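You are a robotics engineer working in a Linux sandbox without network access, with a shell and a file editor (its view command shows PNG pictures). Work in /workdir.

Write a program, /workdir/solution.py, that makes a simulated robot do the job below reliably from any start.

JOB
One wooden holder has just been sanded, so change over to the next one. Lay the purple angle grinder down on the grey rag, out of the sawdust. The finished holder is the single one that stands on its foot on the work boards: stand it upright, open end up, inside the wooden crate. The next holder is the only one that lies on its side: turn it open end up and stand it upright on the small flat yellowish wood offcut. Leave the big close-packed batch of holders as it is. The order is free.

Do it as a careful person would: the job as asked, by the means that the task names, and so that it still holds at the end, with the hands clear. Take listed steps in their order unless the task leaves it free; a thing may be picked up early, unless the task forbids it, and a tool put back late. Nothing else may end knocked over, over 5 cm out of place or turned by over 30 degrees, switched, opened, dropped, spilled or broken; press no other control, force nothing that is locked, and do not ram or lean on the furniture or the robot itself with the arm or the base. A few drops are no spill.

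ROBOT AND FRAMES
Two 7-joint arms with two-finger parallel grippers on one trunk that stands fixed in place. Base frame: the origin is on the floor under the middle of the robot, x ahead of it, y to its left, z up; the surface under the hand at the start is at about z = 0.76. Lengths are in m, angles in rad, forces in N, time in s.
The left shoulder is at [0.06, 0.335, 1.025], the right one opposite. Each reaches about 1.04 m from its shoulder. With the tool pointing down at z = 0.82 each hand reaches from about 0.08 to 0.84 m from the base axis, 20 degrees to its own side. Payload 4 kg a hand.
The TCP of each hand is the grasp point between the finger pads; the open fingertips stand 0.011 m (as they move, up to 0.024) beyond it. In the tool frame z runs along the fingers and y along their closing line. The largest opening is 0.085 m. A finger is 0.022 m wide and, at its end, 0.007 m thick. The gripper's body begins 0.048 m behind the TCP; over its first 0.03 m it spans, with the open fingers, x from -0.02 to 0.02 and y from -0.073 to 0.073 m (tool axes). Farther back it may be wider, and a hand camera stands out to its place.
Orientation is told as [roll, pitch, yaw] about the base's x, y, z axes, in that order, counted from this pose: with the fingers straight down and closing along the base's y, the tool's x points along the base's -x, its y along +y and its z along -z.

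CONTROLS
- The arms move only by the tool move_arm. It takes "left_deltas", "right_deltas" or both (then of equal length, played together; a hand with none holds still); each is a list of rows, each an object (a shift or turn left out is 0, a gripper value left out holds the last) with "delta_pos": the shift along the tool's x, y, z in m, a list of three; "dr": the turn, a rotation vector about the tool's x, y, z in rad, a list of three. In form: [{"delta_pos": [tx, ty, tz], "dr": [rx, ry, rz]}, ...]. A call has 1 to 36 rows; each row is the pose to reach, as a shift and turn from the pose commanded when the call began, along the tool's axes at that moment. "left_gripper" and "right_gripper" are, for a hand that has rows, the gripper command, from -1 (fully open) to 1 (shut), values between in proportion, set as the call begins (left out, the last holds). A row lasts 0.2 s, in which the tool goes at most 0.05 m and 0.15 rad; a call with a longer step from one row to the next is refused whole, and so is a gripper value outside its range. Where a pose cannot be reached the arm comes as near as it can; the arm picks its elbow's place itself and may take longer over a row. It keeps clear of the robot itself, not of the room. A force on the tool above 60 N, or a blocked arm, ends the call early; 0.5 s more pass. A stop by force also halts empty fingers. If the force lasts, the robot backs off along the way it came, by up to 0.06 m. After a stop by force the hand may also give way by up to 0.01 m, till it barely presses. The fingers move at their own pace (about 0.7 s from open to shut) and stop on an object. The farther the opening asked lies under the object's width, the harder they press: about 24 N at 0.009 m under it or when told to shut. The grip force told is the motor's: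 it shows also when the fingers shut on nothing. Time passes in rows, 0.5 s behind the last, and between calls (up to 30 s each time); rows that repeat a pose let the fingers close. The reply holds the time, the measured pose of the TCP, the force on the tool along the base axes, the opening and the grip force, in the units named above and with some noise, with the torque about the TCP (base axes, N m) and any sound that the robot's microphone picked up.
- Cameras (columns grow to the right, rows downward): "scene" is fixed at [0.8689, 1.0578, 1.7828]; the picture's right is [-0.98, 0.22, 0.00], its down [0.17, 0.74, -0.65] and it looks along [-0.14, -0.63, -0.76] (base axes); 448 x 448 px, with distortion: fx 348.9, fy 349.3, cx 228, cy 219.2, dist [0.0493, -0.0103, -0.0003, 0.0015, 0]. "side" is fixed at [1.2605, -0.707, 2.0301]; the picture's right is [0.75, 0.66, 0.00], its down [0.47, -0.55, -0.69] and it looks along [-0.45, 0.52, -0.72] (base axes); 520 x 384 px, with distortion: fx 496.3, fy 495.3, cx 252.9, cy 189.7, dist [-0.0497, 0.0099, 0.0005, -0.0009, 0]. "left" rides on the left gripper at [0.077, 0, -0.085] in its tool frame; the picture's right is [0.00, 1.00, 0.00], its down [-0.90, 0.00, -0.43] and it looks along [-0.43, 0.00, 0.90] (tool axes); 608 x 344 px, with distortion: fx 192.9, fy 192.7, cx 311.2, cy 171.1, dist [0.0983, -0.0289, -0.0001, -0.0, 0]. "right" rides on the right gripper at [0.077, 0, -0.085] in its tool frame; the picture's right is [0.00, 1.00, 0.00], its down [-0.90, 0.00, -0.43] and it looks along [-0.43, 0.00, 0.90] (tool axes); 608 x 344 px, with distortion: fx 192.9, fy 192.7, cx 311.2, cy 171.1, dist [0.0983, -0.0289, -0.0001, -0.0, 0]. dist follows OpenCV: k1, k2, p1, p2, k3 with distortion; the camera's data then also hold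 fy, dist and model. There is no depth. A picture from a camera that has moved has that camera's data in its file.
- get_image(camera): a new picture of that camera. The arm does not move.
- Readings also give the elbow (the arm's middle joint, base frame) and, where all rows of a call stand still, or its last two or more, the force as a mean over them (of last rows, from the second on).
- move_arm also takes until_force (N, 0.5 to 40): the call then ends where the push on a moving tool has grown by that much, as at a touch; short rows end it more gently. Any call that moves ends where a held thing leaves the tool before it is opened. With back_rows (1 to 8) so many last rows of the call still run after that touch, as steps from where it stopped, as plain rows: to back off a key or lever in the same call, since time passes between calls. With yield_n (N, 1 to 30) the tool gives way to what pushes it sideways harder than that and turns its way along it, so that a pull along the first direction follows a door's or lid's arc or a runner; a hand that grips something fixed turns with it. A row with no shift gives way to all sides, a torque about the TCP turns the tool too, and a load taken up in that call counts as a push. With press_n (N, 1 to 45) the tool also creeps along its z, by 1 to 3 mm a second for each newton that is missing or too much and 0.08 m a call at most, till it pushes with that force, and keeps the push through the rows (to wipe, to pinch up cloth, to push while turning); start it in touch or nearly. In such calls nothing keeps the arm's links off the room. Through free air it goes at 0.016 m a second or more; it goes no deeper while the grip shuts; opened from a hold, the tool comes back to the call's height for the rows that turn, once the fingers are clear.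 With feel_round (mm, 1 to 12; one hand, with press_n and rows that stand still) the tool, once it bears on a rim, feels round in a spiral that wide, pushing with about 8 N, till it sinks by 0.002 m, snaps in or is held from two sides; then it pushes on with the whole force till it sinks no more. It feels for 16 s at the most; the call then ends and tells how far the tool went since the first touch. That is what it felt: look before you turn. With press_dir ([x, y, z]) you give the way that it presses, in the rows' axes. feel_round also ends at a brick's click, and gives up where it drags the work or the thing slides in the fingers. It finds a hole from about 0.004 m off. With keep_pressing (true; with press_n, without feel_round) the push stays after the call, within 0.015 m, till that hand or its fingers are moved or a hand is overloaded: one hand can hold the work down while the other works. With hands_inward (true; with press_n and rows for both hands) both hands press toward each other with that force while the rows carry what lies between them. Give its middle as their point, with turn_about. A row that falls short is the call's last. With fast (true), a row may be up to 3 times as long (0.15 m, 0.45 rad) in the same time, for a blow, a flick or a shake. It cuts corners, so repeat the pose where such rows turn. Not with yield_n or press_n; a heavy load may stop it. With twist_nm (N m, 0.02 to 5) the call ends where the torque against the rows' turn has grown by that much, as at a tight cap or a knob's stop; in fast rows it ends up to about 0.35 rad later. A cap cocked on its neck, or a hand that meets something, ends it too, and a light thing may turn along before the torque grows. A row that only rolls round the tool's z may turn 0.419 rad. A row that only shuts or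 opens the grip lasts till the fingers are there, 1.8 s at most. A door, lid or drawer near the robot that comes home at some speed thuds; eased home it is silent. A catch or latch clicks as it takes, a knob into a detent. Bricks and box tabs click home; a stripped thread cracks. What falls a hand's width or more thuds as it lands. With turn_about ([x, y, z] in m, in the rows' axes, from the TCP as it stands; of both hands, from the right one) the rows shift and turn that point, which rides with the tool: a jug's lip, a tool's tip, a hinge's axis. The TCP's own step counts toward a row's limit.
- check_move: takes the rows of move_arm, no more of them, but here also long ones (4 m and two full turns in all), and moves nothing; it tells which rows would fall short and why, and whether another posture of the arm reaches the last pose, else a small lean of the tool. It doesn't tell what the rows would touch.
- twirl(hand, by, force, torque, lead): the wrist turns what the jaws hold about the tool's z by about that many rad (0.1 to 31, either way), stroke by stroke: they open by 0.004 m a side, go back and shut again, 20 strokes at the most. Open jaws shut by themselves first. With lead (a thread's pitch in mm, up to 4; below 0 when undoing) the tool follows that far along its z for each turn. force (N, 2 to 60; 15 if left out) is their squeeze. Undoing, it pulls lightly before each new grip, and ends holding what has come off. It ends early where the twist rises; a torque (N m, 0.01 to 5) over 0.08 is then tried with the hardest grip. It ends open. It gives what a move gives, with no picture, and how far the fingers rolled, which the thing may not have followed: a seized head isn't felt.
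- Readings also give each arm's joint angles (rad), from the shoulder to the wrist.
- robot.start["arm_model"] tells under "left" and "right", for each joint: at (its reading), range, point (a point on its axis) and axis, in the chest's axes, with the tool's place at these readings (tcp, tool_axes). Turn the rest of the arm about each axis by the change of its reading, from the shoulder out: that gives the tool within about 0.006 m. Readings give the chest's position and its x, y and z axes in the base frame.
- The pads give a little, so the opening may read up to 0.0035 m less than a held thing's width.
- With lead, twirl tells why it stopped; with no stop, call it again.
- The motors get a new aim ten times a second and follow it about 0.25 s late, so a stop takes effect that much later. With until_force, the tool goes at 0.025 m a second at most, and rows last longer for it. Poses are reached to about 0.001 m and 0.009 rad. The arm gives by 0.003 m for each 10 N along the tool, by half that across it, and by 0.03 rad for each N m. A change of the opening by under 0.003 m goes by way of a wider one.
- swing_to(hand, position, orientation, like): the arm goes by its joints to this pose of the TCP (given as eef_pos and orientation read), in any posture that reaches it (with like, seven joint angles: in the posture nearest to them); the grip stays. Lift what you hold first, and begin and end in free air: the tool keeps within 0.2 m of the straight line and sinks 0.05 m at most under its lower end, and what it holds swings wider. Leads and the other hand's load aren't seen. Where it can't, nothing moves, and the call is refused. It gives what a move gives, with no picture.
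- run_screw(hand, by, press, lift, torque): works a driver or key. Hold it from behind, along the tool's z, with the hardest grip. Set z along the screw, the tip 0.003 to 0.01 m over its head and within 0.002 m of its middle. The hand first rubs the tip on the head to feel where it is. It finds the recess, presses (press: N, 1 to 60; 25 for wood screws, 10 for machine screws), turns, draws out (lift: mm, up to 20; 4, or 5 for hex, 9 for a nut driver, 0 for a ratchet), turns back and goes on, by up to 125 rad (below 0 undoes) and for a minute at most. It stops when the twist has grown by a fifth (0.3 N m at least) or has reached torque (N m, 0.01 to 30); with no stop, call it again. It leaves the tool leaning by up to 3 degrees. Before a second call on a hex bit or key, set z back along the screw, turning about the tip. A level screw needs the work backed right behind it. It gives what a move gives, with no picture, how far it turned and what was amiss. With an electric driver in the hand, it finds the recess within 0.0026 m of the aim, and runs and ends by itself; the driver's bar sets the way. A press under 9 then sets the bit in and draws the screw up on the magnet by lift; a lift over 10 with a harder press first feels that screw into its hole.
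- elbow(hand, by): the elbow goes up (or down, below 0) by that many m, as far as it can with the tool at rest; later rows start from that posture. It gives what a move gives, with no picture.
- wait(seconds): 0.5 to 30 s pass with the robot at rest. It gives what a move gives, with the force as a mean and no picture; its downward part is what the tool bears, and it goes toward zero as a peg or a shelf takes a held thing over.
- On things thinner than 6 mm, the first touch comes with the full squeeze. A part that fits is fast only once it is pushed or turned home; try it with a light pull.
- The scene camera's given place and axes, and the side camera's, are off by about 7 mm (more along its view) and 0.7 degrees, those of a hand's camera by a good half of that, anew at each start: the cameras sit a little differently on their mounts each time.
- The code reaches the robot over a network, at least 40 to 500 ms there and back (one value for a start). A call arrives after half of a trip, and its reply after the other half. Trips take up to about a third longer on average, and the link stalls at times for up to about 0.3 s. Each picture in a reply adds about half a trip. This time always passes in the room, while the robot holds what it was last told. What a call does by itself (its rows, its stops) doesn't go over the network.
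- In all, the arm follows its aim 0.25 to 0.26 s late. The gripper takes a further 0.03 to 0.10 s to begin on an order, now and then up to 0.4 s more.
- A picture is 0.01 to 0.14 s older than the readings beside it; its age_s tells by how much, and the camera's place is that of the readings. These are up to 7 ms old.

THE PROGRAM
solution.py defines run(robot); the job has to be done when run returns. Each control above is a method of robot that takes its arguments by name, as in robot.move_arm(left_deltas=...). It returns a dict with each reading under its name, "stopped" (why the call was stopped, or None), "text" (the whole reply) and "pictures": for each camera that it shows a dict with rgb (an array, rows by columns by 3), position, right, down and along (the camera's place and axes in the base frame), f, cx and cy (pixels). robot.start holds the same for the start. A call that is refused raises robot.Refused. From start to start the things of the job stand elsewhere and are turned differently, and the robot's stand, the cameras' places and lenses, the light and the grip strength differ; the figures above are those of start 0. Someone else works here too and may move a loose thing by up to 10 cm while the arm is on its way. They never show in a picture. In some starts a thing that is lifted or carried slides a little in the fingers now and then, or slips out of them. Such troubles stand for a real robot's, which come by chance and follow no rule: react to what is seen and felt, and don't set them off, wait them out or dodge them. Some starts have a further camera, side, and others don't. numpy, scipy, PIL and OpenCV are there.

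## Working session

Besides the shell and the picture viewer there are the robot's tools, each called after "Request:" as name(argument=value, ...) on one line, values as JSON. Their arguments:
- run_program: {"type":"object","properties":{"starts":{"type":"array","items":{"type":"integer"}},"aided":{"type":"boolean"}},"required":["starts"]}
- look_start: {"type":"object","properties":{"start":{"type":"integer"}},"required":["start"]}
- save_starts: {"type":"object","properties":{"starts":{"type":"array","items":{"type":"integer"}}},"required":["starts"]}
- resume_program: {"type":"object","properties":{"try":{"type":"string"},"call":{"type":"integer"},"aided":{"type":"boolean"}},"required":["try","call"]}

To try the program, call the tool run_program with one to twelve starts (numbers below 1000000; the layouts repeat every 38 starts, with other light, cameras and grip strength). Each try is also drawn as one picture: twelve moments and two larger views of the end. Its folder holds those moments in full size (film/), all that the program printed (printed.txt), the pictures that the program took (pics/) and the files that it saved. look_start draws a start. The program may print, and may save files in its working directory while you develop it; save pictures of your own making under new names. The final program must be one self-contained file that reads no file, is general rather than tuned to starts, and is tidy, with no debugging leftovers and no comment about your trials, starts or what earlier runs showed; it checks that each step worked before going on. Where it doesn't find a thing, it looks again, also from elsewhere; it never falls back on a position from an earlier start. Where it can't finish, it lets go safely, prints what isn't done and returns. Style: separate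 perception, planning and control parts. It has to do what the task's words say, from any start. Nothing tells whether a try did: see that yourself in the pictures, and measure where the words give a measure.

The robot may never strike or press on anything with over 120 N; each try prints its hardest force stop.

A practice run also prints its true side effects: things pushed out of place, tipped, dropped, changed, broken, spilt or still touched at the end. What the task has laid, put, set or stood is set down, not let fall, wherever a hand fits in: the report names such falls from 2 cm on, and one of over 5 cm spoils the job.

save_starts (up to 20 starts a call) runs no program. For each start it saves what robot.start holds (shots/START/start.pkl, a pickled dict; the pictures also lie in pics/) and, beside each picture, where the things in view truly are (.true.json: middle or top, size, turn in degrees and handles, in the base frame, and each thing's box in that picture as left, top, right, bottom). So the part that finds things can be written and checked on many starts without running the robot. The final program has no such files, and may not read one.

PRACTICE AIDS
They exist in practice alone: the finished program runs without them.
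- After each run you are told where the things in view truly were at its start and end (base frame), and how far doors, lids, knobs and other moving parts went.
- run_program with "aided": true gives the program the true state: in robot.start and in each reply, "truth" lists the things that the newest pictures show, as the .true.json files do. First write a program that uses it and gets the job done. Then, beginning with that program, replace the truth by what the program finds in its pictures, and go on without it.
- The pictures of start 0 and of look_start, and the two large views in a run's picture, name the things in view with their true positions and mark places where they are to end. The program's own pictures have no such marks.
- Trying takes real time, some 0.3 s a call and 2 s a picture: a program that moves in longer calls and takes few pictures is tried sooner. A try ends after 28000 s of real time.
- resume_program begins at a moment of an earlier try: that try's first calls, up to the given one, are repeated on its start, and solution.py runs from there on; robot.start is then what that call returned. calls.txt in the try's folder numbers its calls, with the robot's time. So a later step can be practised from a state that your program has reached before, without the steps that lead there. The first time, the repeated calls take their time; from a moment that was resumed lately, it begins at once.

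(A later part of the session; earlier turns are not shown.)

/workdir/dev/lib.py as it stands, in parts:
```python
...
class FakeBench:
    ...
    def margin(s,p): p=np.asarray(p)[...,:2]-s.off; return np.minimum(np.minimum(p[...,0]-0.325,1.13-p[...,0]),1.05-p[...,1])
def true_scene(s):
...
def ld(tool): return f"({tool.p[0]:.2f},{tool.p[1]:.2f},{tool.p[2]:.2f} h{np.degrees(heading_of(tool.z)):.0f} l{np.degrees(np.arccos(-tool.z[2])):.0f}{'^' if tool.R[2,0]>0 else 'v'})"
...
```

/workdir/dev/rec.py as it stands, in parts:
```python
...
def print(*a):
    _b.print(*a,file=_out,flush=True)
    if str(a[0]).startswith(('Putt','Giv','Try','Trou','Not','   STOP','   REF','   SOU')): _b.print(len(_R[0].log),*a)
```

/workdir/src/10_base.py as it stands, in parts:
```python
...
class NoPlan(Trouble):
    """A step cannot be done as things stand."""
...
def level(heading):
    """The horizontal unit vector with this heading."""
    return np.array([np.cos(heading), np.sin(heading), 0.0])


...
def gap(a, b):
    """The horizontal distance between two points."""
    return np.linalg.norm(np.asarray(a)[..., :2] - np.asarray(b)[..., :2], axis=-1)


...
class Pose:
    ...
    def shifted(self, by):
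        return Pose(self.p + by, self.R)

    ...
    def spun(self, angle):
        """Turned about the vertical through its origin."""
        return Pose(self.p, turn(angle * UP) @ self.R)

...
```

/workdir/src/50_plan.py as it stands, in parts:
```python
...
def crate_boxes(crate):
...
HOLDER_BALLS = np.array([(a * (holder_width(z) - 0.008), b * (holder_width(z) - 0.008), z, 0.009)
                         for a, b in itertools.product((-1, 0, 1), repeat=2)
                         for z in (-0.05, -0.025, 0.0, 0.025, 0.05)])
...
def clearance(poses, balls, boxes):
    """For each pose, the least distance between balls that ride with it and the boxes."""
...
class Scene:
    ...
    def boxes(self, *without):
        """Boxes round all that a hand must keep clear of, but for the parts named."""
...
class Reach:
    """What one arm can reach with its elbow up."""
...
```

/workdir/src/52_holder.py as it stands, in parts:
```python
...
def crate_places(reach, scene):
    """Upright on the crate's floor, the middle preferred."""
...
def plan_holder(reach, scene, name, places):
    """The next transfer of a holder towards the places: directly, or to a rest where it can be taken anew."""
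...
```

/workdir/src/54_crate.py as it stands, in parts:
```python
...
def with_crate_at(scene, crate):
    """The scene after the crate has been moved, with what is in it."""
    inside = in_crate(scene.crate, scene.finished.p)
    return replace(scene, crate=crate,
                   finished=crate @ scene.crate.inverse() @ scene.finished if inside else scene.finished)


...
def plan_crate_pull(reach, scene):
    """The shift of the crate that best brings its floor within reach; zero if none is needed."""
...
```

```bash
cd /workdir && cat src/20_view* src/30_models*
```

```text
# =============================================================================
# Perception: cameras
# =============================================================================

BENCH = ((0.20, 1.30), (-0.30, 1.10))     # the x and y range that is searched
FAR = 9.0
BENCH_HEIGHTS = np.arange(0.745, 0.815, 0.005)
CAMERA_IN_TOOL = Pose((0.077, 0.0, -0.085),
                      np.column_stack([(0, 1, 0), unit((-0.903, 0, -0.429)), unit((-0.429, 0, 0.903))]))
# Log RGB to brightness, blue against red, and green against both; colour edges count more.
EDGE_COLOURS = np.array([[1 / 3, -1.0, -1.5], [1 / 3, 0.0, 3.0], [1 / 3, 1.0, -1.5]], np.float32)


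def blur(image, sigma):
    return cv2.GaussianBlur(image, (0, 0), sigma)


def sample(image, pixels, method=cv2.INTER_LINEAR):
    """Look-up of an array (..., 2) of pixel places."""
    shape = pixels.shape[:-1]
    flat = pixels.reshape(-1, 2).astype(np.float32)
    count = len(flat)
    flat = np.pad(flat, ((0, -count % 256), (0, 0))).reshape(-1, 256, 2)
    values = cv2.remap(image, flat, None, method)
    return values.reshape((-1,) + image.shape[2:])[:count].reshape(shape + image.shape[2:])


def line_features(channels):
    """Per pixel: the structure tensor (for edges) and the curvature of paleness (for grooves)."""
    gx, gy = (cv2.Sobel(channels, -1, *order, scale=1 / 8) for order in ((1, 0), (0, 1)))
    pale = blur(channels[..., 0] + 0.5 * channels[..., 1], 0.8)
    bends = [cv2.Sobel(pale, -1, *order, scale=-1 / 4) for order in ((2, 0), (1, 1), (0, 2))]
    tensor = [cv2.transform(product, np.ones((1, 3))) for product in (gx * gx, gx * gy, gy * gy)]
    return np.stack(tensor, -1), np.stack(bends, -1)


def line_response(features, nx, ny, groove):
    """0 to 1 for an edge or a pale groove that runs across the direction (nx, ny)."""
    xx, xy, yy = np.moveaxis(features, -1, 0)
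    across = xx * (nx * nx) + xy * (2 * nx * ny) + yy * (ny * ny)
    along = xx + yy - across
    if groove:
        strength = np.maximum(across - np.abs(along), -0.01)
        return strength / (np.abs(strength) + 0.02)
    strength = np.maximum(np.sqrt(np.maximum(across, 0)) - 1.5 * np.sqrt(np.maximum(along, 0)), 0)
    return strength / (strength + 0.04)


class Grid:
    """A level raster in the base frame: rows run along x, columns along y."""

    def __init__(self, xs, ys, step):
        self.step = step
        self.xs, self.ys = np.arange(*xs, step), np.arange(*ys, step)

    @classmethod
    def around(cls, centre, reach, step):
        return cls((centre[0] - reach, centre[0] + reach), (centre[1] - reach, centre[1] + reach), step)

    def points(self, z):
        x, y = np.meshgrid(self.xs, self.ys, indexing="ij")
        return np.stack([x, y, np.full_like(x, z)], -1)

    def at(self, row, column):
        return np.stack([self.xs[0] + self.step * np.asarray(row),
                         self.ys[0] + self.step * np.asarray(column)], -1)

    def read(self, image, points):
        """The values of an image of this raster at some points."""
        return sample(image, (np.asarray(points)[..., 1::-1] - (self.ys[0], self.xs[0])) / self.step)


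def hidden_by(crate, eye, points):
    """Whether the crate's walls lie between the eye and these points."""
    eye, points = crate.local(eye), crate.local(points)
    sight = eye - points
    sight[np.abs(sight) < 1e-9] = 1e-9
    low, high = np.r_[-CRATE_HALF, 0.0], np.r_[CRATE_HALF, CRATE_HEIGHT]
    a, b = (low - points) / sight, (high - points) / sight
    enter, leave = np.minimum(a, b).max(-1), np.maximum(a, b).min(-1)
    leaves_by_top = np.isclose(leave, b[..., 2])
    return (enter < leave) & (leave > 0) & (enter < 1) & ~((enter < 0) & leaves_by_top)


class View:
    """One picture with its camera. `hand` are the balls of the hand that carries the camera."""

    def __init__(self, picture, hand):
        self.rgb = np.asarray(picture["rgb"], np.float32)
        self.given = Pose(picture["position"], np.column_stack(
            [picture["right"], picture["down"], picture["along"]]))
        self.pose = self.given
        self.focal = np.array([picture["f"], picture.get("fy", picture["f"])])
        self.centre = np.array([picture["cx"], picture["cy"]])
        self.dist = np.asarray(picture.get("dist", np.zeros(5)), float)
        self.free_range = np.pad(np.full(np.subtract(self.rgb.shape[:2], 6), FAR, np.float32), 3)
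        self._screen(CAMERA_IN_TOOL.local(hand[:, :3]), hand[:, 3])
        self.log = np.log(blur(self.rgb, 0.6) + 12)
        self.channels = self.log @ EDGE_COLOURS
        self.lines = line_features(self.channels)

    @cached_property
    def coarse(self):
        """The same view at half the resolution, in which lines are found from farther off."""
        view = copy.copy(self)
        view.free_range = self.free_range[::2, ::2].copy()
        view.channels = cv2.resize(blur(self.channels, 1.0), None, fx=0.5, fy=0.5, interpolation=cv2.INTER_AREA)
        view.focal, view.centre = self.focal / 2, (self.centre - 0.5) / 2
        view.lines = line_features(view.channels)
        return view

    @cached_property
    def markings(self):
        """Per pixel: how much paler or darker it is than its surroundings, finely and coarsely."""
        light = self.channels[..., 0]
        return np.stack([np.tanh((blur(light, size) - blur(light, 3 * size)) / 0.08) for size in (1.3, 4.0)], -1)

    @cached_property
    def grinder_colours(self):
        return grinder_colours(self)

    def _screen(self, centres, radii):
        """Notes for each pixel how far the camera sees before one of these balls, in its frame, is in the way."""
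        size = self.rgb.shape[1::-1]
        rays = self._rays(np.stack(np.meshgrid(*map(np.arange, size)), -1)[::2, ::2])
        rays /= np.linalg.norm(rays, axis=-1, keepdims=True)
        reach = np.full(rays.shape[:2], FAR, np.float32)
        for centre, radius in zip(centres, radii + 0.007):
            distance = np.linalg.norm(centre)
            if centre[2] > 0 and distance > radius:
                reach[(rays @ centre > np.sqrt(distance ** 2 - radius ** 2)) & (reach > distance)] = distance
        self.free_range = np.minimum(self.free_range, cv2.resize(reach, size, interpolation=cv2.INTER_NEAREST))
        self.free = (self.free_range >= FAR).astype(np.float32)

    def screened(self, balls):
        """The same view without what lies behind these balls."""
        view = copy.copy(self)
        view._screen(self.pose.local(balls[:, :3]), balls[:, 3])
        return view

    def _rays(self, pixels):
        bent = (np.asarray(pixels, float) - self.centre) / self.focal
        xy = bent
        for _ in range(12):
            xy = xy + 0.8 * (bent - self._bend(xy))
        return np.concatenate([xy, np.ones_like(xy[..., :1])], -1)

    def _bend(self, xy):
        k1, k2, p1, p2, k3 = self.dist.tolist()
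        x, y = xy[..., 0], xy[..., 1]
        r2 = np.minimum(x * x + y * y, 3.2)
        gain = 1 + r2 * (k1 + r2 * (k2 + r2 * k3))
        return np.stack([x * gain + 2 * p1 * x * y + p2 * (r2 + 2 * x * x),
                         y * gain + 2 * p2 * x * y + p1 * (r2 + 2 * y * y)], -1)

    def project(self, points):
        q = self.pose.local(points).astype(np.float32)
        xy = np.clip(q[..., :2] / np.maximum(q[..., 2:], 1e-4), -4, 4)
        pixels = self._bend(xy) * self.focal.astype(np.float32) + self.centre.astype(np.float32)
        pixels[q[..., 2] < 0.01] = -100
        return pixels

    def sees(self, points, pixels, crate=None):
        """A weight for each point: 0 where it is hidden, and less for a far one than for a near one."""
        distance = np.linalg.norm(points - self.pose.p, axis=-1)
        weight = (sample(self.free_range, pixels, cv2.INTER_NEAREST) > distance) * np.minimum(1, 0.35 / distance)
        return weight if crate is None else weight * ~hidden_by(crate, self.pose.p, points)

    def top_down(self, image, grid, z, crate=None, slant=1.3):
        """The image laid onto the level plane at z, and where that is in view at no more than this slant."""
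        points = grid.points(z)
        pixels = self.project(points)
        valid = (sample(self.free, pixels) > 0.99) & (gap(points, self.pose.p) < slant * (self.pose.p[2] - z))
        if crate is not None:
            valid[valid] = ~hidden_by(crate, self.pose.p, points[valid])
        return sample(image, pixels), valid


def board_texture(view, grid, z, crate=None):
    grey, valid = view.top_down(view.log[..., 1], grid, z, crate)
    weight = valid.astype(np.float32)
    grain = blur(grey, 1.0) - blur(grey * weight, 6.0) / np.maximum(blur(weight, 6.0), 1e-3)
    return np.tanh(grain / 0.06), valid


def rough_bench_height(views):
    """The height at which the views agree best on the grain of the boards."""
    grid = Grid(*BENCH, 0.005)
    agreement = []
    for z in BENCH_HEIGHTS:
        layers = np.array([np.multiply(*board_texture(view, grid, z)) for view in views])
        agreement.append(np.sum(layers.sum(0) ** 2) / np.sum(layers ** 2))
    return float(BENCH_HEIGHTS[np.argmax(agreement)])


def match_boards(views, z, search):
    """Patches of the boards found in two views: (view, view, place in the one, in the other)."""
    grid, half = Grid(*BENCH, 0.002), 16
    layers = [board_texture(view, grid, z) for view in views]
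    outer = half + search
    whole = [cv2.erode(valid.astype(np.uint8), np.ones((2 * half + 7,) * 2), borderValue=0) > 0
             for _, valid in layers]
    matches = []
    for a, b in itertools.combinations(range(len(views)), 2):
        both = (whole[a] & whole[b])[outer:-outer:half, outer:-outer:half]
        found = []
        for row, column in np.argwhere(both) * half + outer:
            patch = layers[a][0][row - half:row + half + 1, column - half:column + half + 1]
            area = layers[b][0][row - outer:row + outer + 1, column - outer:column + outer + 1]
            fit = cv2.matchTemplate(area, patch, cv2.TM_CCOEFF_NORMED)
            r, c = np.unravel_index(np.argmax(fit), fit.shape)
            if fit[r, c] < 0.7 or min(r, c) == 0 or max(r, c) == 2 * search:
                continue
            peak = fit[r - 1:r + 2, c - 1:c + 2]
            mixed = (peak[0, 0] + peak[2, 2] - peak[0, 2] - peak[2, 0]) / 4
            bend = -np.array([[peak[0, 1] + peak[2, 1] - 2 * peak[1, 1], mixed],
                              [mixed, peak[1, 0] + peak[1, 2] - 2 * peak[1, 1]]])
            if np.linalg.eigvalsh(bend)[0] < 0.015:
                continue
            step = np.linalg.solve(bend, [(peak[2, 1] - peak[0, 1]) / 2, (peak[1, 2] - peak[1, 0]) / 2])
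            found.append((row, column, row + r - search + step[0], column + c - search + step[1]))
        if found:
            found = np.array(found).T
            rays = [view.pose.local(np.column_stack([grid.at(*place), np.full(found.shape[1], z)]))
                    for view, place in ((views[a], found[:2]), (views[b], found[2:]))]
            matches.append((views[a], views[b], *rays))
    return matches


def calibrate(views):
    """Finds how the hand's camera really sits on its mount, and the height of the boards.

    Both follow from making the grain of the boards coincide in all views."""
    def mount_of(v):
        return Pose(v[:3], turn(v[3:6]))

    def on_boards(view, rays, v):
        camera = view.given @ mount_of(v)
        rays = rays @ camera.R.T
        return camera.p[:2] + rays[:, :2] * ((v[6] - camera.p[2]) / rays[:, 2:])

    def misfit(v, matches):
        gaps = [(on_boards(a, rays_a, v) - on_boards(b, rays_b, v)).ravel() / 0.001
                for a, b, rays_a, rays_b in matches]
        return np.concatenate(gaps + [v[:3] / 0.003, v[3:6] / 0.006])

    v = np.r_[np.zeros(6), rough_bench_height(views)]
    for search, softness in ((8, 2.0), (3, 0.6)):
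        matches = match_boards(views, v[6], search)
        if sum(len(match[2]) for match in matches) < 40:
            raise Trouble("too little of the boards is in view")
        v = least_squares(misfit, v, args=(matches,), loss="cauchy", f_scale=softness, x_scale=0.003).x
        for view in views:
            view.pose = view.given @ mount_of(v)
    return mount_of(v), float(v[6])


# =============================================================================
# Perception: holders, crate and offcut, by fitting their lines
# =============================================================================

@dataclass
class Sighting:
    pose: Pose
    score: float


def best_of(sightings):
    return max(filter(None, sightings), key=lambda sighting: sighting.score, default=None)


def likeliest(sightings, expected):
    """The best sighting; one that is far from the expected pose has to be clearly better."""
    return max(sightings, key=lambda sighting: sighting.score - 4 * np.linalg.norm(sighting.pose.p - expected.p))


class Model:
    """The look of a thing; subclasses tell how well a view bears out each of some poses."""

    doubt = 0.0    # a weight of silent evidence, so that poses of which little is seen score low
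    track_steps = (0.002, 0.002, 0.06)

    def evidence(self, view, poses, crate):
        """For each pose: the weighted response of the model's points, and their summed weight."""
        raise NotImplementedError

    def score(self, views, poses, crate=None):
        response, weight = np.sum([self.evidence(view, poses, crate) for view in views], 0)
        return response / (weight + self.doubt)

    def climb(self, views, pose_of, start, steps, crate=None, rounds=4):
        """Climbs the score over the parameters of pose_of, with ever finer steps."""
        offsets = np.array(list(itertools.product((0, -1, 1), repeat=len(start))))
        best, steps = np.array(start, float), np.array(steps, float)
        for _ in range(rounds):
            for _ in range(4):
                trials = best + offsets * steps
                scores = self.score(views, Pose.stack([pose_of(*trial) for trial in trials]), crate)
                best = trials[np.argmax(scores)]
                if np.argmax(scores) == 0:
                    break
            steps /= 2
        return best, float(scores.max())

    def refine(self, views, pose_of, start, steps, crate=None, rounds=4):
        best, score = self.climb(views, pose_of, start, steps, crate, rounds)
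        return Sighting(pose_of(*best), score)

    def lattice(self, views, pose_of, steps, counts, crate=None):
        """Parameters so many steps to either side of zero, the best scoring first."""
        trials = np.array(list(itertools.product(*(range(-n, n + 1) for n in counts)))) * steps
        scores = np.concatenate([self.score(views, Pose.stack([pose_of(*trial) for trial in part]), crate)
                                 for part in np.array_split(trials, 1 + len(trials) // 300)])
        return trials[np.argsort(-scores)]

    def track(self, views, pose, crate=None):
        """The thing, if it still rests within a few steps of this pose."""
        def pose_of(x, y, spin):
            return pose.spun(spin).shifted((x, y, 0))

        steps = np.array(self.track_steps)
        starts = (np.zeros(3), self.lattice(views, pose_of, steps, (4, 4, 2), crate)[0])
        return likeliest([self.refine(views, pose_of, start, steps / 2, crate, 3) for start in starts], pose)


class Wireframe(Model):
    """Points on the lines of a thing. A point shows if one of its two faces is turned to the camera."""

    def __init__(self, lines, spacing):
        rows = []
        for start, end, face, other_face, groove in lines:
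            start, end = np.array(start, float), np.array(end, float)
            count = max(1, int(np.linalg.norm(end - start) / spacing))
            rows += [(start + (end - start) * (i + 0.5) / count, unit(end - start), face, other_face, groove)
                     for i in range(count)]
        self.points, self.tangents, self.faces, self.other_faces, self.groove = map(np.array, zip(*rows))
        self.doubt = 0.06 * len(self.points)

    def part(self, index):
        part = copy.copy(self)
        for name in ("points", "tangents", "faces", "other_faces", "groove"):
            setattr(part, name, getattr(self, name)[index])
        return part

    def shown(self, view, poses, crate=None):
        """For each pose and point: its place in the picture, and a weight for how well it shows."""
        points = poses.place(self.points)
        sight = (view.pose.p - points) @ poses.R
        distance = np.linalg.norm(sight, axis=-1)
        facing = np.maximum(np.sum(self.faces * sight, -1), np.sum(self.other_faces * sight, -1)) / distance
        pixels = view.project(points)
        weight = np.clip((facing - 0.1 * self.groove) / 0.15, 0, 1) * view.sees(points, pixels, crate)
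        return pixels, weight * self.unhidden(sight)

    def evidence(self, view, poses, crate):
        pixels, weight = self.shown(view, poses, crate)
        run = view.project(poses.place(self.points + 0.002 * self.tangents)) - pixels
        run /= np.linalg.norm(run, axis=-1, keepdims=True) + 1e-9
        response = np.empty_like(weight)
        for groove in set(self.groove.tolist()):
            of = self.groove == groove
            response[:, of] = line_response(sample(view.lines[groove], pixels[:, of]),
                                            -run[:, of, 1], run[:, of, 0], groove)
        return np.sum(response * weight, 1), np.sum(weight, 1)

    def unhidden(self, sight):
        """Which points the thing itself does not hide, given the lines of sight in its frame."""
        return 1.0


class CrateWireframe(Wireframe):
    track_steps = (0.002, 0.002, 0.015)


class HolderWireframe(Wireframe):
    def unhidden(self, sight):
        below_rim = HOLDER_HALF - 0.005 - self.points[:, 2]
        within = (below_rim > 0.004) & (np.abs(self.points[:, :2]).max(1) < holder_width(self.points[:, 2]) - 0.002)
        at_rim = self.points[:, :2] + sight[..., :2] * (below_rim / np.maximum(sight[..., 2], 1e-6))[..., None]
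        return ~within | (np.abs(at_rim).max(-1) < HOLDER_MOUTH - HOLDER_WALL)


def holder_lines():
    lines = []
    for quarter in range(4):
        out, across = level(quarter * np.pi / 2), level((quarter + 1) * np.pi / 2)

        def at(side, along, inset=0.0):
            return (out + side * across) * (holder_width(along) - inset) + along * UP

        lines.append((at(1, -HOLDER_HALF), at(1, HOLDER_HALF), out, across, False))
        lines += [(at(-1, along), at(1, along), out, out, True) for along in HOLDER_GROOVES]
        floor = [at(side, HOLDER_FLOOR, HOLDER_WALL) for side in (-1, 1)]
        lines += [(*floor, UP, UP, False), (floor[1], at(1, HOLDER_HALF - 0.01, HOLDER_WALL), UP, UP, False)]
        rim = [(side, HOLDER_HALF - dip) for side, dip in ((-1, 0.0), (-0.4, 0.006), (0.4, 0.006), (1, 0.0))]
        for a, b in zip(rim, rim[1:]):
            lines.append((at(*a), at(*b), out, UP, False))
            lines.append((at(*a, HOLDER_WALL), at(*b, HOLDER_WALL), UP, UP, False))
        foot = [(side, rise - HOLDER_HALF) for side, rise in
                ((-1, 0), (-0.48, 0), (-0.4, 0.008), (0.4, 0.008), (0.48, 0), (1, 0))]
        lines += [(at(*a), at(*b), out, -UP, False) for a, b in zip(foot, foot[1:])]
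    return lines


def holder_hatching():
    """Close-set lines over the holder's walls, outside and inside, and over its floor."""
    lines = []
    for quarter, along in itertools.product(range(4), np.arange(-HOLDER_HALF + 0.002, HOLDER_HALF - 0.006, 0.0023)):
        out, across = level(quarter * np.pi / 2), level((quarter + 1) * np.pi / 2)
        for inset, face in ((0.0, out), (HOLDER_WALL, -out))[:1 + (along > HOLDER_FLOOR)]:
            width = holder_width(along) - inset
            ends = [width * out + side * (width - 0.002) * across + along * UP for side in (-1, 1)]
            lines.append((*ends, face, face, False))
    for x, (z, face) in itertools.product(np.linspace(-0.022, 0.022, 15), ((HOLDER_FLOOR, UP), (-HOLDER_HALF, -UP))):
        lines.append(((x, -0.024, z), (x, 0.024, z), face, face, False))
    return lines


def crate_lines():
    lines = []
    for quarter in range(4):
        out, across = level(quarter * np.pi / 2), level((quarter + 1) * np.pi / 2)
        depth, length = CRATE_HALF[quarter % 2], CRATE_HALF[1 - quarter % 2]
        top = CRATE_HEIGHT * UP
        for reach, half in ((depth, length), (depth - CRATE_WALL, length - CRATE_WALL - CRATE_POST)):
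            lines.append((reach * out - half * across + top, reach * out + half * across + top, UP, UP, False))
        corner = depth * out + length * across
        lines.append((corner, corner + top, out, across, False))
    return lines


OFFCUT_SIDES = list(zip(OFFCUT_OUTLINE, np.roll(OFFCUT_OUTLINE, 1, 0)))
OFFCUT_WIRES = Wireframe([((*a, OFFCUT_HEIGHT), (*b, OFFCUT_HEIGHT), UP, UP, False) for a, b in OFFCUT_SIDES], 0.005)
HOLDER_WIRES = HolderWireframe(holder_lines(), 0.005)
HOLDER_SKIN = HolderWireframe(holder_hatching(), 0.003)
CRATE_WIRES = CrateWireframe(crate_lines(), 0.015)


def level_line_maps(views, grid, z, groove, crate=None, directions=18):
    """For each direction, how well the views show a level line at height z through each cell."""
    total = np.zeros((directions, len(grid.xs), len(grid.ys)), np.float32)
    count = np.zeros(total.shape[1:], np.float32)
    for view in views:
        channels, valid = view.top_down(view.channels, grid, z, crate, 2.5)
        features = line_features(blur(channels, 0.5))[groove][valid]
        for k in range(directions):
            angle = np.pi * k / directions
            total[k][valid] += line_response(features, -np.cos(angle), np.sin(angle), groove)
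        count += valid
    return total / (count + 0.4)


def scan(layers, grid, yaws, keep):
    """The best (x, y, yaw) for level lines laid over line maps: layers are (maps, [(start, end), ...])."""
    shape = (len(grid.xs), len(grid.ys))
    pad = int(0.26 / grid.step)
    layers = [(np.pad(maps, ((0, 0), (pad, pad), (pad, pad))), lines) for maps, lines in layers]
    best, best_yaw = np.zeros(shape, np.float32), np.zeros(shape)
    for yaw in yaws:
        spin = turn(yaw * UP)[:2, :2]
        total = np.zeros(shape, np.float32)
        for maps, lines in layers:
            for start, end in np.array(lines) @ spin.T:
                layer = maps[int(round(heading_of(end - start) / np.pi * len(maps))) % len(maps)]
                for share in (np.arange(10) + 0.5) / 10:
                    row, column = np.round((start + share * (end - start)) / grid.step).astype(int) + pad
                    total += layer[row:row + shape[0], column:column + shape[1]]
        best_yaw[total > best] = yaw
        best = np.maximum(best, total)
    peaks = np.argwhere(best >= cv2.dilate(best, np.ones((7, 7))))
    peaks = peaks[np.argsort(-best[tuple(peaks.T)])[:keep]]
    return [(*grid.at(row, column), best_yaw[row, column]) for row, column in peaks]


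def rectangle(half_x, half_y):
    corners = [(half_x, half_y), (-half_x, half_y), (-half_x, -half_y), (half_x, -half_y)]
    return list(zip(corners, corners[1:] + corners[:1]))


def search_grid(near, margin, step):
    return Grid(*BENCH, step) if near is None else Grid.around(near, margin, step)


def find_crate(views, ground, near=None):
    """The crate's frame, with its origin under the middle of its floor."""
    grid = search_grid(near, 0.40, 0.004)
    maps = level_line_maps(views, grid, ground + CRATE_HEIGHT, False)
    lines = rectangle(*CRATE_HALF) + rectangle(*(CRATE_HALF - CRATE_WALL))

    def best_fit(starts):
        return best_of(CRATE_WIRES.refine(views, lambda x, y, yaw: flat_pose(x, y, ground, yaw), start,
                                          (0.003, 0.003, 0.015)) for start in starts)

    crate = best_fit(scan([(maps, lines)], grid, deg(np.arange(0, 180, 2)), 5)).pose
    # A wall's inner edge can pass for its outer one.
    hops = [(x, y, 0) for x, y in itertools.product((0, -CRATE_WALL, CRATE_WALL), repeat=2)]
    return best_fit((x, y, crate.yaw) for x, y, _ in crate.place(hops))


def find_holders(views, ground, stance, near=None, crate=None, keep=8):
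    """Candidate holders in one stance, the best first."""
    grid = search_grid(near, 0.20, 0.0025)

    def maps(height, groove):
        return level_line_maps(views, grid, ground + height, groove, crate)

    if stance == "lying":
        side = holder_width(0.0)
        grooves = [((along, -side), (along, side)) for along in HOLDER_GROOVES]
        layers = [(maps(2 * side, True), grooves), (maps(2 * side, False), rectangle(HOLDER_HALF - 0.003, side))]
        starts = scan(layers, grid, deg(np.arange(0, 180, 7.5)), keep)
        starts += [(x, y, yaw + np.pi) for x, y, yaw in starts]
    else:
        top = HOLDER_MOUTH if stance == "standing" else HOLDER_FOOT
        lines = rectangle(top, top) + rectangle(top - HOLDER_WALL, top - HOLDER_WALL)
        starts = scan([(maps(2 * HOLDER_HALF - 0.004, False), lines)], grid, deg(np.arange(0, 90, 7.5)), keep)

    def pose_of(x, y, yaw):
        return holder_pose(stance, x, y, yaw, ground)

    found = [HOLDER_WIRES.refine(views, pose_of, start, (0.002, 0.002, 0.06), crate, 3) for start in starts]
    return sorted(found, key=lambda sighting: -sighting.score)


def fit_leaning_holder(views, holder, crate):
    """A holder near this pose that rests on other things, at any height and tilt."""
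    def pose_of(*change):
        return Pose(holder.p + change[:3], turn(change[3:]) @ holder.R)

    return HOLDER_WIRES.refine(views, pose_of, np.zeros(6), (0.003,) * 3 + (0.09,) * 3, crate, 3)


def find_offcut(views, ground, near=None, crate=None):
    """The offcut's frame on the boards: a seven-sided outline that is paler than what lies round it."""
    grid = search_grid(near, 0.20, 0.0025)
    top = ground + OFFCUT_HEIGHT
    maps = level_line_maps(views, grid, top, False, crate)
    found = []
    for start in scan([(maps, OFFCUT_SIDES)], grid, deg(np.arange(0, 360, 8)), 6):
        for extra in deg((0, 90, 180, 270)):
            found.append(OFFCUT_WIRES.refine(views, lambda x, y, yaw: flat_pose(x, y, ground, yaw),
                                             np.add(start, (0, 0, extra)), (0.002, 0.002, 0.08), crate, 3))
    for sighting in found:
        sighting.score *= outline_paleness(views, sighting.pose, crate)
    return best_of(found)


def outline_paleness(views, offcut, crate):
    """The share of the offcut's outline along which it is paler inside than outside."""
    outline = OFFCUT_WIRES.points
    paler, seen = 0.0, 1.0
    for view in views:
        inner, outer = (offcut.place(outline * (scale, scale, 1)) for scale in (0.85, 1.15))
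        pixels = view.project(np.array([inner, outer]))
        weight = view.sees(outer, pixels[1], crate)
        paler += weight @ np.clip(np.subtract(*sample(view.channels, pixels)[..., 0]) / 0.06, 0, 1)
        seen += weight.sum()
    return paler / seen


class HeldHolder(Model):
    """The holder in the fingers: its lines, and its markings as learnt from a picture in which its pose is known."""

    def __init__(self, view, holder):
        pixels, weight = HOLDER_SKIN.shown(view, holder)
        shown = np.random.default_rng(0).permutation(np.nonzero(weight > 0.9)[0])[:400]
        self.skin = HOLDER_SKIN.part(shown)
        self.markings = sample(view.markings, pixels[shown])

    def evidence(self, view, poses, crate):
        pixels, weight = self.skin.shown(view, poses)
        markings = sample(view.markings, pixels)
        likeness = np.sum(weight[..., None] * markings * self.markings, 1) / np.sqrt(
            np.sum(markings ** 2, 1) * np.sum(self.markings ** 2, 0) + 1e-6)
        lines = HOLDER_WIRES.score([view], poses) + HOLDER_WIRES.score([view.coarse], poses)
        return likeness.mean(-1) + lines, np.full(len(poses), 3.0)

    def find(self, view, tool, in_hand):
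        """The holder between the pads, along which it may have slid and turned from where it sat."""
        def pose_of(x, z, pivot):
            return tool @ Pose((x, 0, z), turn([0, pivot, 0])) @ in_hand

        steps = np.array([0.004, 0.004, 0.1])
        found = [self.refine([view], pose_of, np.zeros(3), steps / 2)]
        if found[0].score < 0.48:
            found += [self.refine([view], pose_of, start, steps / 2)
                      for start in self.lattice([view], pose_of, steps, (7, 7, 6))[:4]]
        return likeliest(found, tool @ in_hand)
```

```bash
cd /workdir && cat runs/020_start57/trace.txt | head -60; cat dev/t_plan.py dev/t_incrate.py
```

```text
   3 swing (0.450,-0.460,1.200 h0 l30^)
   4 swing (0.450,0.460,1.200 h0 l30^)
  33 see crate 0.53 [0.952 0.496 0.784] err[-2, 0, -10] tilt 0/None
  33 find_rag [0.608 0.19 ] area 0.038
  33 see finished 0.52 [0.984 0.15  0.843] err[0, 1, 2] tilt 0/0
  33 see next 0.55 [0.635 0.821 0.816] err[0, 1, 2] tilt 87/87
  33 see offcut 0.74 [0.587 0.668 0.784] err[-1, -1, -9] tilt 0/0
  33 see grinder 0.68 [ 0.76  -0.038  0.818] err[-5, 0, 2] tilt 10/97
  33 plan_holder (0.974,0.144,0.878 h24 l65^) skew 4 -> [0.84  0.148 0.843] rest
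  42 track 0.05 d[0, 4, 0] err[-49, -80, 2] tilt 0/0
Trouble with standing the finished holder in the crate: the finished holder is no longer where it was.
  48 track 0.49 d[0, -1, 0] err[-3, -1, -10] tilt 0/None
  59 see finished 0.61 [1.033 0.233 0.843] err[0, 0, 2] tilt 0/0
Putting off standing the finished holder in the crate: the finished holder can be neither lifted where it is nor slid to a better place.
  60 plan_holder (0.644,0.796,0.825 h110 l33^) skew 0 -> [0.488 0.852 0.816] rest
  68 track 0.47 d[0, 0, 0] err[0, 2, 2] tilt 87/87
  70 feel_towards False left 1mm (0.644,0.797,0.826 h110 l33^)
  71 grasp 0.063
  75 find 0.57 d[0, 0, -1] 1deg err[0, 1, 1] tilt 89/87
  80 find 0.54 d[1, -1, 0] 0deg err[-1, 0, 1] tilt 88/86
  82 feel_towards True left 17mm (0.507,0.834,0.825 h135 l35^)
  85 track 0.45 d[1, 1, 0] err[0, 1, 2] tilt 87/87
  85 plan_holder (0.468,0.875,0.817 h-46 l7^) skew 0 -> [0.587 0.668 0.865] place
  97 track 0.46 d[-2, 0, 0] err[-2, 1, 2] tilt 87/87
  99 feel_towards False left 1mm (0.465,0.875,0.817 h-47 l7^)
 100 grasp 0.0726
 104 find 0.61 d[0, 0, -3] 1deg err[-2, 2, 1] tilt 87/88
 114 find 0.49 d[0, 1, -2] 1deg err[1, 0, 1] tilt 56/56
 115 track 0.68 d[-2, 2, 0] err[-3, 1, -9] tilt 0/0
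 124 find 0.40 d[2, -1, 2] 1deg err[2, -1, 3] tilt 1/0
 126 feel_towards True left 20mm (0.578,0.674,0.897 h-31 l81v)
 129 track 0.52 d[-1, 1, 0] err[0, 0, 2] tilt 0/0
 129 plan_grinder (0.769,-0.039,0.818 h-7 l20^) -> [ 0.561 -0.012  0.818] slide
 141 track 0.62 d[0, 0, 0] err[-5, 0, 2] tilt 10/97
 143 feel_towards False left 1mm (0.769,-0.039,0.819 h-7 l20^)
 144 grasp 0.0651
 170 see grinder 0.61 [ 0.562 -0.011  0.818] err[-5, 0, 2] tilt 30/97
 180 find_rag [0.608 0.19 ] area 0.037
 180 plan_grinder (0.592,-0.015,0.818 h-8 l15^) -> [0.598 0.18  0.818] place
 188 track 0.52 d[-4, -5, 0] err[-9, -4, 2] tilt 30/97
 190 feel_towards False left 1mm (0.593,-0.015,0.818 h-8 l15^)
 191 grasp 0.0647
 194 feel_towards True left 14mm (0.622,0.199,0.820 h40 l15^)
 219 see grinder 0.66 [0.599 0.18  0.818] err[-1, -3, 2] tilt 30/97
 229 find_rag [0.599 0.181] area 0.027
 234 track 0.47 d[0, 0, 0] err[0, 0, 2] tilt 0/0
 239 track 0.54 d[0, 0, 0] err[0, 0, 2] tilt 0/0
Putting off standing the finished holder in the crate: the finished holder can be neither lifted where it is nor slid to a better place.
 245 track 0.48 d[0, 1, 0] err[0, 1, 2] tilt 0/0
 250 track 0.55 d[0, 0, 0] err[0, 0, 2] tilt 0/0
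Putting off standing the finished holder in the crate: the finished holder can be neither lifted where it is nor slid to a better place.
 256 track 0.47 d[0, -1, 0] err[1, 0, 2] tilt 0/0
 261 track 0.54 d[0, -1, 0] err[0, 0, 2] tilt 0/0
Not done: standing the finished holder in the crate.
exec(open('/workdir/dev/lib.py').read())
os.chdir('/workdir')
def tryit(f):
    try: return f()
    except Trouble as e: return e
for s in map(int,sys.argv[1:]):
    S,st=true_scene(s); R=Reach(st,'left'); t=time.time(); out=[str(s)]
    sh=tryit(lambda:plan_crate_pull(R,S))
    if isinstance(sh,Trouble):
        sh=tryit(lambda:plan_crate_pull(R,replace(S,next=offcut_places(R,S).poses[6]))); out.append('NEXT FIRST')
    out.append(str(sh) if isinstance(sh,Trouble) else f'pull {np.linalg.norm(sh):.2f} {time.time()-t:.0f}s')
    for name,pl in (('finished',crate_places),('next',offcut_places)):
        if name=='finished' and isinstance(sh,Trouble): continue
        S1=replace(S,crate=S.crate.shifted(sh)) if name=='finished' else S
        for k in range(4):
            p=tryit(lambda:plan_holder(R,S1,name,pl(R,S1)))
            if isinstance(p,Trouble): out.append(str(p)); break
            g=getattr(S1,name).inverse()@p.pick
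            out.append(f'{name[0]} {p.kind} {ld(p.pick)} s{np.degrees(np.arccos(np.abs(g.inverse().R[1,:2]).max().clip(0,1))):.0f}')
            S1=replace(S1,**{name:p.target})
            if p.kind=='place': break
    S1=S
    for k in range(4):
        p=tryit(lambda:plan_grinder(R,S1))
        if isinstance(p,Trouble): out.append(str(p)); break
        out.append(f'g {ld(p.pick)}>{p.target.p[:2].round(3)} {np.degrees(p.target.yaw):.0f}'); S1=replace(S1,grinder=p.target)
        if p.kind=='place': break
    print(' | '.join(out),f'{time.time()-t:.0f}s',flush=True)
import sys; sys.path.insert(0,'/workdir/dev')
from lib import *
rng=np.random.default_rng(int(sys.argv[1])); n=int(sys.argv[2]); ok=0; tot=0
def simulate(reach,S):
    log=[]
    for k in range(8):
        shift=plan_crate_pull(reach,S)
        if shift.any(): S=with_crate_at(S,S.crate.shifted(shift)); log.append(f'pull{np.linalg.norm(shift):.2f}'); continue
        t=plan_holder(reach,S,'finished',crate_places(reach,S)); log.append(t.kind+ld(t.pick)[-10:])
        S=replace(S,finished=t.target)
        if t.kind=='place': return log
    raise NoPlan('loop '+str(log))
for s in [int(x) for x in sys.argv[3:]]:
    S,st=true_scene(s); reach=Reach(st,'left')
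    sh=plan_crate_pull(reach,S); S=with_crate_at(S,S.crate.shifted(sh))
    for k in range(n):
        stance=rng.choice(os.environ.get('ST','lying').split(','))
        while True:
            loc=np.r_[rng.uniform(-1,1,2)*[0.16,0.11],0]; p=S.crate.place(loc)
            h=holder_pose(stance,p[0],p[1],rng.uniform(0,2*np.pi),S.ground+CRATE_FLOOR)
            c=clearance(h,HOLDER_BALLS,crate_boxes(S.crate))
            if 0.0<c<0.02: break
        t0=time.time(); tot+=1
        try: r=simulate(reach,replace(S,finished=h)); ok+=1
        except NoPlan as e: r='FAIL '+str(e)
        print(s,stance,loc[:2].round(3),f'{np.degrees(wrap(heading_of(h.R[:,2 if stance=="lying" else 0])-S.crate.yaw)):.0f}',f'd={gap(h.p,reach.shoulder):.2f}',r,f'{time.time()-t0:.0f}s',flush=True)
print(ok,tot)
```

```bash
cd /workdir && cat src/40_colour*; ls runs/020_start57 runs/020_start57/film; cat > dev/t_shove.py <<'EOF'
import sys; sys.path.insert(0,'/workdir/dev')
from lib import *
# standing holder displaced by up to 10 cm: is there a plan?
rng=np.random.default_rng(int(sys.argv[1])); n=int(sys.argv[2]); ok=0; tot=0
def simulate(reach,S):
    log=[]
    for k in range(8):
        shift=plan_crate_pull(reach,S)
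        if shift.any(): S=with_crate_at(S,S.crate.shifted(shift)); log.append(f'pull{np.linalg.norm(shift):.2f}'); continue
        t=plan_holder(reach,S,'finished',crate_places(reach,S)); log.append(t.kind+ld(t.pick)[-10:])
        S=replace(S,finished=t.target)
        if t.kind=='place': return log
    raise NoPlan('loop '+str(log))
for s in [int(x) for x in sys.argv[3:]]:
    S,st=true_scene(s); reach=Reach(st,'left')
    print('#',s,'holder',S.finished.p[:2].round(3),f'd={gap(S.finished.p,reach.shoulder):.2f}','crate',S.crate.p[:2].round(3),f'{np.degrees(S.crate.yaw):.0f}',f'gap {clearance(S.finished,HOLDER_BALLS,crate_boxes(S.crate)):.3f}',flush=True)
    for k in range(n):
        while True:
            d=rng.uniform(0.05,0.1)*level(rng.uniform(0,2*np.pi))
            h=S.finished.shifted(d).spun(rng.uniform(-.5,.5))
            if clearance(h,HOLDER_BALLS,S.boxes('finished','bench'))>0.0 and S.bench.margin(h.p)>0.015: break
        t0=time.time(); tot+=1
        try: r=simulate(reach,replace(S,finished=h)); ok+=1
        except NoPlan as e: r='FAIL '+str(e)
        if isinstance(r,str) or os.environ.get('ALL'): print(s,h.p[:2].round(3),f'{np.degrees(h.yaw):.0f}',f'd={gap(h.p,reach.shoulder):.2f} gap {clearance(h,HOLDER_BALLS,crate_boxes(S.crate)):.3f}',r,f'{time.time()-t0:.0f}s',flush=True)
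print(ok,tot)
EOF
timeout 500 python3 dev/t_shove.py 0 0 $(seq 0 27)
```

```text
# =============================================================================
# Perception: grinder, rag and bare boards, by colour and parallax
# =============================================================================

def ramp(value, zero, one):
    return np.clip((value - zero) / (one - zero), 0, 1)


def grinder_colours(view):
    """Per pixel: how purple, how black or purple, and how red it is, against the wood all round."""
    wood = np.median(view.channels[::4, ::4][view.free[::4, ::4] > 0.5], 0)
    light, blue, green = np.moveaxis(view.channels - wood, -1, 0)
    purple = ramp(blue, 0.30, 0.45) * ramp(green, -0.35, -0.60) * ramp(green + 0.4 * blue, -0.05, -0.25)
    body = np.maximum(purple, ramp(blue, 0.2, 0.35) * ramp(light, -0.3, -0.6))
    red = ramp(blue, 0.0, -0.2) * ramp(green, -0.8, -1.3)
    return blur(np.stack([purple, body, red], -1).astype(np.float32), 0.8)


class GrinderBody(Model):
    """A round body, purple in front and black behind, told from what lies beside and beyond it."""

    track_steps = (0.012, 0.012, 0.08)

    def __init__(self):
        rows = []    # along the axis, beside it as seen, the weights of purple and of body
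        for along in np.arange(GRINDER_TAIL + 0.014, GRINDER_NECK - 0.004, 0.008):
            purple = 1.0 if along > GRINDER_SEAM else -1.0
            for side in (-1, 1):
                rows += [(along, side * share * GRINDER_RADIUS, purple / 2, 0.5) for share in (0.5, 0.88)]
                if along < 0.05:
                    rows.append((along, side * 1.15 * GRINDER_RADIUS, -0.5, -0.7))
        for beside in np.linspace(-0.02, 0.02, 6):
            rows += [(GRINDER_NECK + 0.006, beside, -1, 0), (GRINDER_TAIL - 0.008, beside, 0, -0.5)]
        self.along, self.beside, *weights = np.array(rows).T
        self.weights = np.transpose(weights)
        self.worth = np.maximum(self.weights.sum(1), self.weights[:, 1]).clip(0)
        self.doubt = 0.15 * self.worth.sum()

    def evidence(self, view, poses, crate):
        centres = poses.place(np.outer(self.along, (1, 0, 0)))
        axis = poses.R[:, None, :, 0]
        across = np.cross(axis, view.pose.p - centres)
        across /= np.linalg.norm(across, axis=-1, keepdims=True)
        bulge = np.sqrt(np.maximum(GRINDER_RADIUS ** 2 - self.beside ** 2, 0))
        points = centres + self.beside[:, None] * across + bulge[:, None] * np.cross(across, axis)
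        pixels = view.project(points)
        weight = view.sees(points, pixels, crate)
        response = np.sum(sample(view.grinder_colours, pixels)[..., :2] * self.weights, -1)
        return np.sum(response * weight, 1), weight @ self.worth


GRINDER_BODY = GrinderBody()


def with_pad(views, body):
    """The grinder's frame, rolled about its axis to where the red rim of the pad shows."""
    angles = np.linspace(0, 2 * np.pi, 36, endpoint=False)
    rim = GRINDER_PAD + GRINDER_PAD_RADIUS * np.stack([np.cos(angles), 0 * angles, np.sin(angles)], -1)
    poses = Pose.stack([body @ Pose(R=turn([roll, 0, 0])) for roll in angles])
    red = sum(sample(blur(view.grinder_colours[..., 2], 3), view.project(poses.place(rim))).sum(1)
              for view in views)
    return poses[np.argmax(red)]


def find_grinder(views, ground, near=None, crate=None):
    grid = search_grid(near, 0.30, 0.005)
    z = ground + GRINDER_LYING_HEIGHT
    layers = [view.top_down(view.grinder_colours[..., 0], grid, z, crate, 2.5) for view in views]
    purple = sum(colour * valid for colour, valid in layers) / (sum(valid for _, valid in layers) + 0.5)
    middle = grid.at(*np.unravel_index(np.argmax(blur(purple, 5)), purple.shape))

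    def pose_of(x, y, yaw):
        return flat_pose(x, y, z, yaw)

    starts = [(*(middle - (GRINDER_SEAM + GRINDER_NECK) / 2 * level(yaw)[:2]), yaw) for yaw in deg(np.arange(0, 360, 10))]
    start = starts[np.argmax(GRINDER_BODY.score(views, Pose.stack([pose_of(*start) for start in starts]), crate))]
    body = GRINDER_BODY.refine(views, pose_of, start, (0.008, 0.008, 0.08), crate)
    return Sighting(with_pad(views, body.pose), body.score)


def disc(radius, grid):
    size = 2 * int(radius / grid.step) + 1
    return cv2.getStructuringElement(cv2.MORPH_ELLIPSE, (size, size))


def disc_mean(image, radius, grid):
    kernel = disc(radius, grid).astype(np.float32)
    return cv2.filter2D(image.astype(np.float32), -1, kernel / kernel.sum())


def filled_hull(mask):
    hull = np.zeros(mask.shape, np.uint8)
    if mask.any():
        cv2.fillConvexPoly(hull, cv2.convexHull(np.argwhere(mask)[:, ::-1].astype(np.int32)), 1)
    return hull > 0


class BenchMap:
    """The bench from above. Views agree on the grain of bare boards, and disagree on what is raised."""

    def __init__(self, views, ground, crate):
        self.grid = grid = Grid(*BENCH, 0.004)
        grain, valid = map(np.array, zip(*(board_texture(view, grid, ground, crate) for view in views)))
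        grain, count = grain * valid, valid.sum(0)
        power = np.sum(grain ** 2, 0) / count.clip(1)
        shared = (grain.sum(0) ** 2 - count * power) / (count * (count - 1)).clip(1)
        spread = np.where(count > 1, power - shared, 0)
        self.raised = ramp(blur(spread, 2), 0.08, 0.25)
        flat = blur(shared, 6) > 0.6 * blur(power, 6) + 0.01
        self.top = filled_hull(cv2.erode(flat.astype(np.uint8), disc(0.02, grid)) > 0)
        self.inwards = grid.step * cv2.distanceTransform(np.pad(self.top, 1).astype(np.uint8), cv2.DIST_L2, 5)[1:-1, 1:-1]
        bare = disc_mean((self.raised > 0.5) | (count < 2) | ~self.top, 0.07, grid) < 0.06
        self.bare = grid.at(*(8 * np.argwhere(bare[::8, ::8]).T))    # places (x, y) with nothing close by

    def margin(self, points):
        """How far these points lie inside the edges of the bench."""
        return self.grid.read(self.inwards, points)


def greyness(views, grid, ground, crate):
    """Blue against green from above, chiefly from the nearest view, and where that is known."""
    z = ground + 0.012
    total, weights = 0.0, 1e-6
    for view in views:
        log, valid = view.top_down(view.log, grid, z, crate, 1.8)
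        weight = valid * (log[..., 1] < np.log(260)) / np.sum((grid.points(z) - view.pose.p) ** 2, -1) ** 3
        total, weights = total + weight * (log[..., 2] - log[..., 1]), weights + weight
    known = weights > 1e-3
    return np.where(known, total / weights, np.median((total / weights)[known])).astype(np.float32), known


@dataclass
class Rag:
    outline: np.ndarray
    middle: np.ndarray      # of the cloth's bulk: where it lies in folds it counts more


def find_rag(views, ground, crate, bench, near=None):
    """The rag, or None: an evenly grey patch with folds, amid warmer wood."""
    grid = bench.grid
    grey, known = greyness(views, grid, ground, crate)
    ring = [(0.16 * level(a)[:2] / grid.step).round().astype(int) for a in np.arange(12) * np.pi / 6]
    smooth = blur(grey, 5)
    wood = np.median([np.roll(smooth, offset, (0, 1)) for offset in ring], 0)
    mottle = np.sqrt(np.maximum(blur(grey ** 2, 3) - blur(grey, 3) ** 2, 0))
    cloth = ramp(grey - wood, 0.02, 0.07) * ramp(grey - wood, 0.26, 0.20) * ramp(mottle, 0.06, 0.03)
    if near is None:
        score = disc_mean(cloth * bench.top * (0.3 + 0.7 * bench.raised), 0.07, grid)
    else:
        score = disc_mean(cloth * known, 0.09, grid) / disc_mean(known, 0.09, grid).clip(0.4)
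        score *= gap(grid.points(0), near) < 0.13
    seed = np.unravel_index(np.argmax(score), score.shape)
    if score[seed] < 0.25:
        return None
    away = gap(grid.points(0), grid.at(*seed))
    contrast = np.median(grey[(away < 0.09) & (cloth * known > 0.2)]) - wood[seed]
    alike = (np.abs((blur(grey, 0.7) - wood[seed]) / contrast - 1.15) < 0.65) & (away < 0.16) & known
    alike = cv2.morphologyEx(alike.astype(np.uint8), cv2.MORPH_CLOSE, disc(0.005, grid))
    covered = ~known & (away < 0.07)
    labels = cv2.connectedComponents(cv2.morphologyEx(alike | covered, cv2.MORPH_OPEN, disc(0.022, grid)))[1]
    core = labels[(away < 0.05) & (labels > 0)]
    if not len(core):
        return None
    patch = filled_hull(labels == np.bincount(core).argmax())
    points = grid.at(*np.nonzero(patch))
    return Rag(cv2.convexHull(points.astype(np.float32)), np.average(points, 0, bench.raised[patch] + 0.1))
runs/020_start57:
calls.txt
film
film.png
log.pkl
pics
printed.txt
solution.py
trace.txt

runs/020_start57/film:
00_0s.png
01_25s.png
02_44s.png
03_90s.png
04_133s.png
05_159s.png
06_189s.png
07_228s.png
08_268s.png
09_334s.png
10_391s.png
11_437s.png
# 0 holder [1.019 0.22 ] d=0.97 crate [0.883 0.653] 83 gap 0.171
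# 1 holder [0.98  0.189] d=0.93 crate [0.972 0.514] 173 gap 0.127
# 2 holder [0.764 0.227] d=0.71 crate [0.97  0.626] -115 gap 0.210
# 3 holder [0.868 0.124] d=0.84 crate [0.812 0.523] -163 gap 0.201
# 4 holder [0.859 0.193] d=0.82 crate [1.042 0.579] 105 gap 0.136
# 5 holder [0.897 0.29 ] d=0.84 crate [0.664 0.545] 176 gap 0.063
# 6 holder [0.9   0.118] d=0.87 crate [0.944 0.486] -126 gap 0.082
# 7 holder [0.942 0.142] d=0.90 crate [0.95  0.538] -31 gap 0.148
# 8 holder [0.853 0.134] d=0.82 crate [0.909 0.545] 14 gap 0.199
# 9 holder [0.846 0.156] d=0.81 crate [0.987 0.458] 76 gap 0.091
# 10 holder [0.901 0.179] d=0.86 crate [0.738 0.538] 9 gap 0.189
# 11 holder [0.854 0.098] d=0.83 crate [0.923 0.375] -179 gap 0.088
# 12 holder [0.843 0.147] d=0.80 crate [0.939 0.467] -84 gap 0.062
# 13 holder [0.759 0.107] d=0.73 crate [0.96  0.525] -6 gap 0.246
# 14 holder [0.807 0.223] d=0.76 crate [0.966 0.647] -77 gap 0.162
# 15 holder [0.877 0.132] d=0.84 crate [0.925 0.457] 102 gap 0.063
# 16 holder [1.015 0.184] d=0.96 crate [0.995 0.624] 87 gap 0.195
# 17 holder [1.011 0.115] d=0.97 crate [0.983 0.581] -105 gap 0.206
# 18 holder [0.991 0.132] d=0.95 crate [1.004 0.487] -81 gap 0.109
# 19 holder [0.984 0.149] d=0.94 crate [0.954 0.496] 50 gap 0.071
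# 20 holder [0.901 0.11 ] d=0.87 crate [0.933 0.705] 4 gap 1.000
# 21 holder [1.052 0.161] d=1.01 crate [0.98  0.548] -6 gap 0.185
# 22 holder [0.928 0.226] d=0.88 crate [0.911 0.599] -92 gap 0.127
# 23 holder [1.031 0.145] d=0.99 crate [0.951 0.629] 77 gap 0.210
# 24 holder [0.951 0.223] d=0.90 crate [0.972 0.604] -163 gap 0.164
# 25 holder [1.06  0.198] d=1.01 crate [0.905 0.527] 0 gap 0.135
# 26 holder [0.761 0.143] d=0.73 crate [0.945 0.545] -56 gap 0.189
# 27 holder [0.755 0.096] d=0.73 crate [0.981 0.437] -122 gap 0.163
0 0
```

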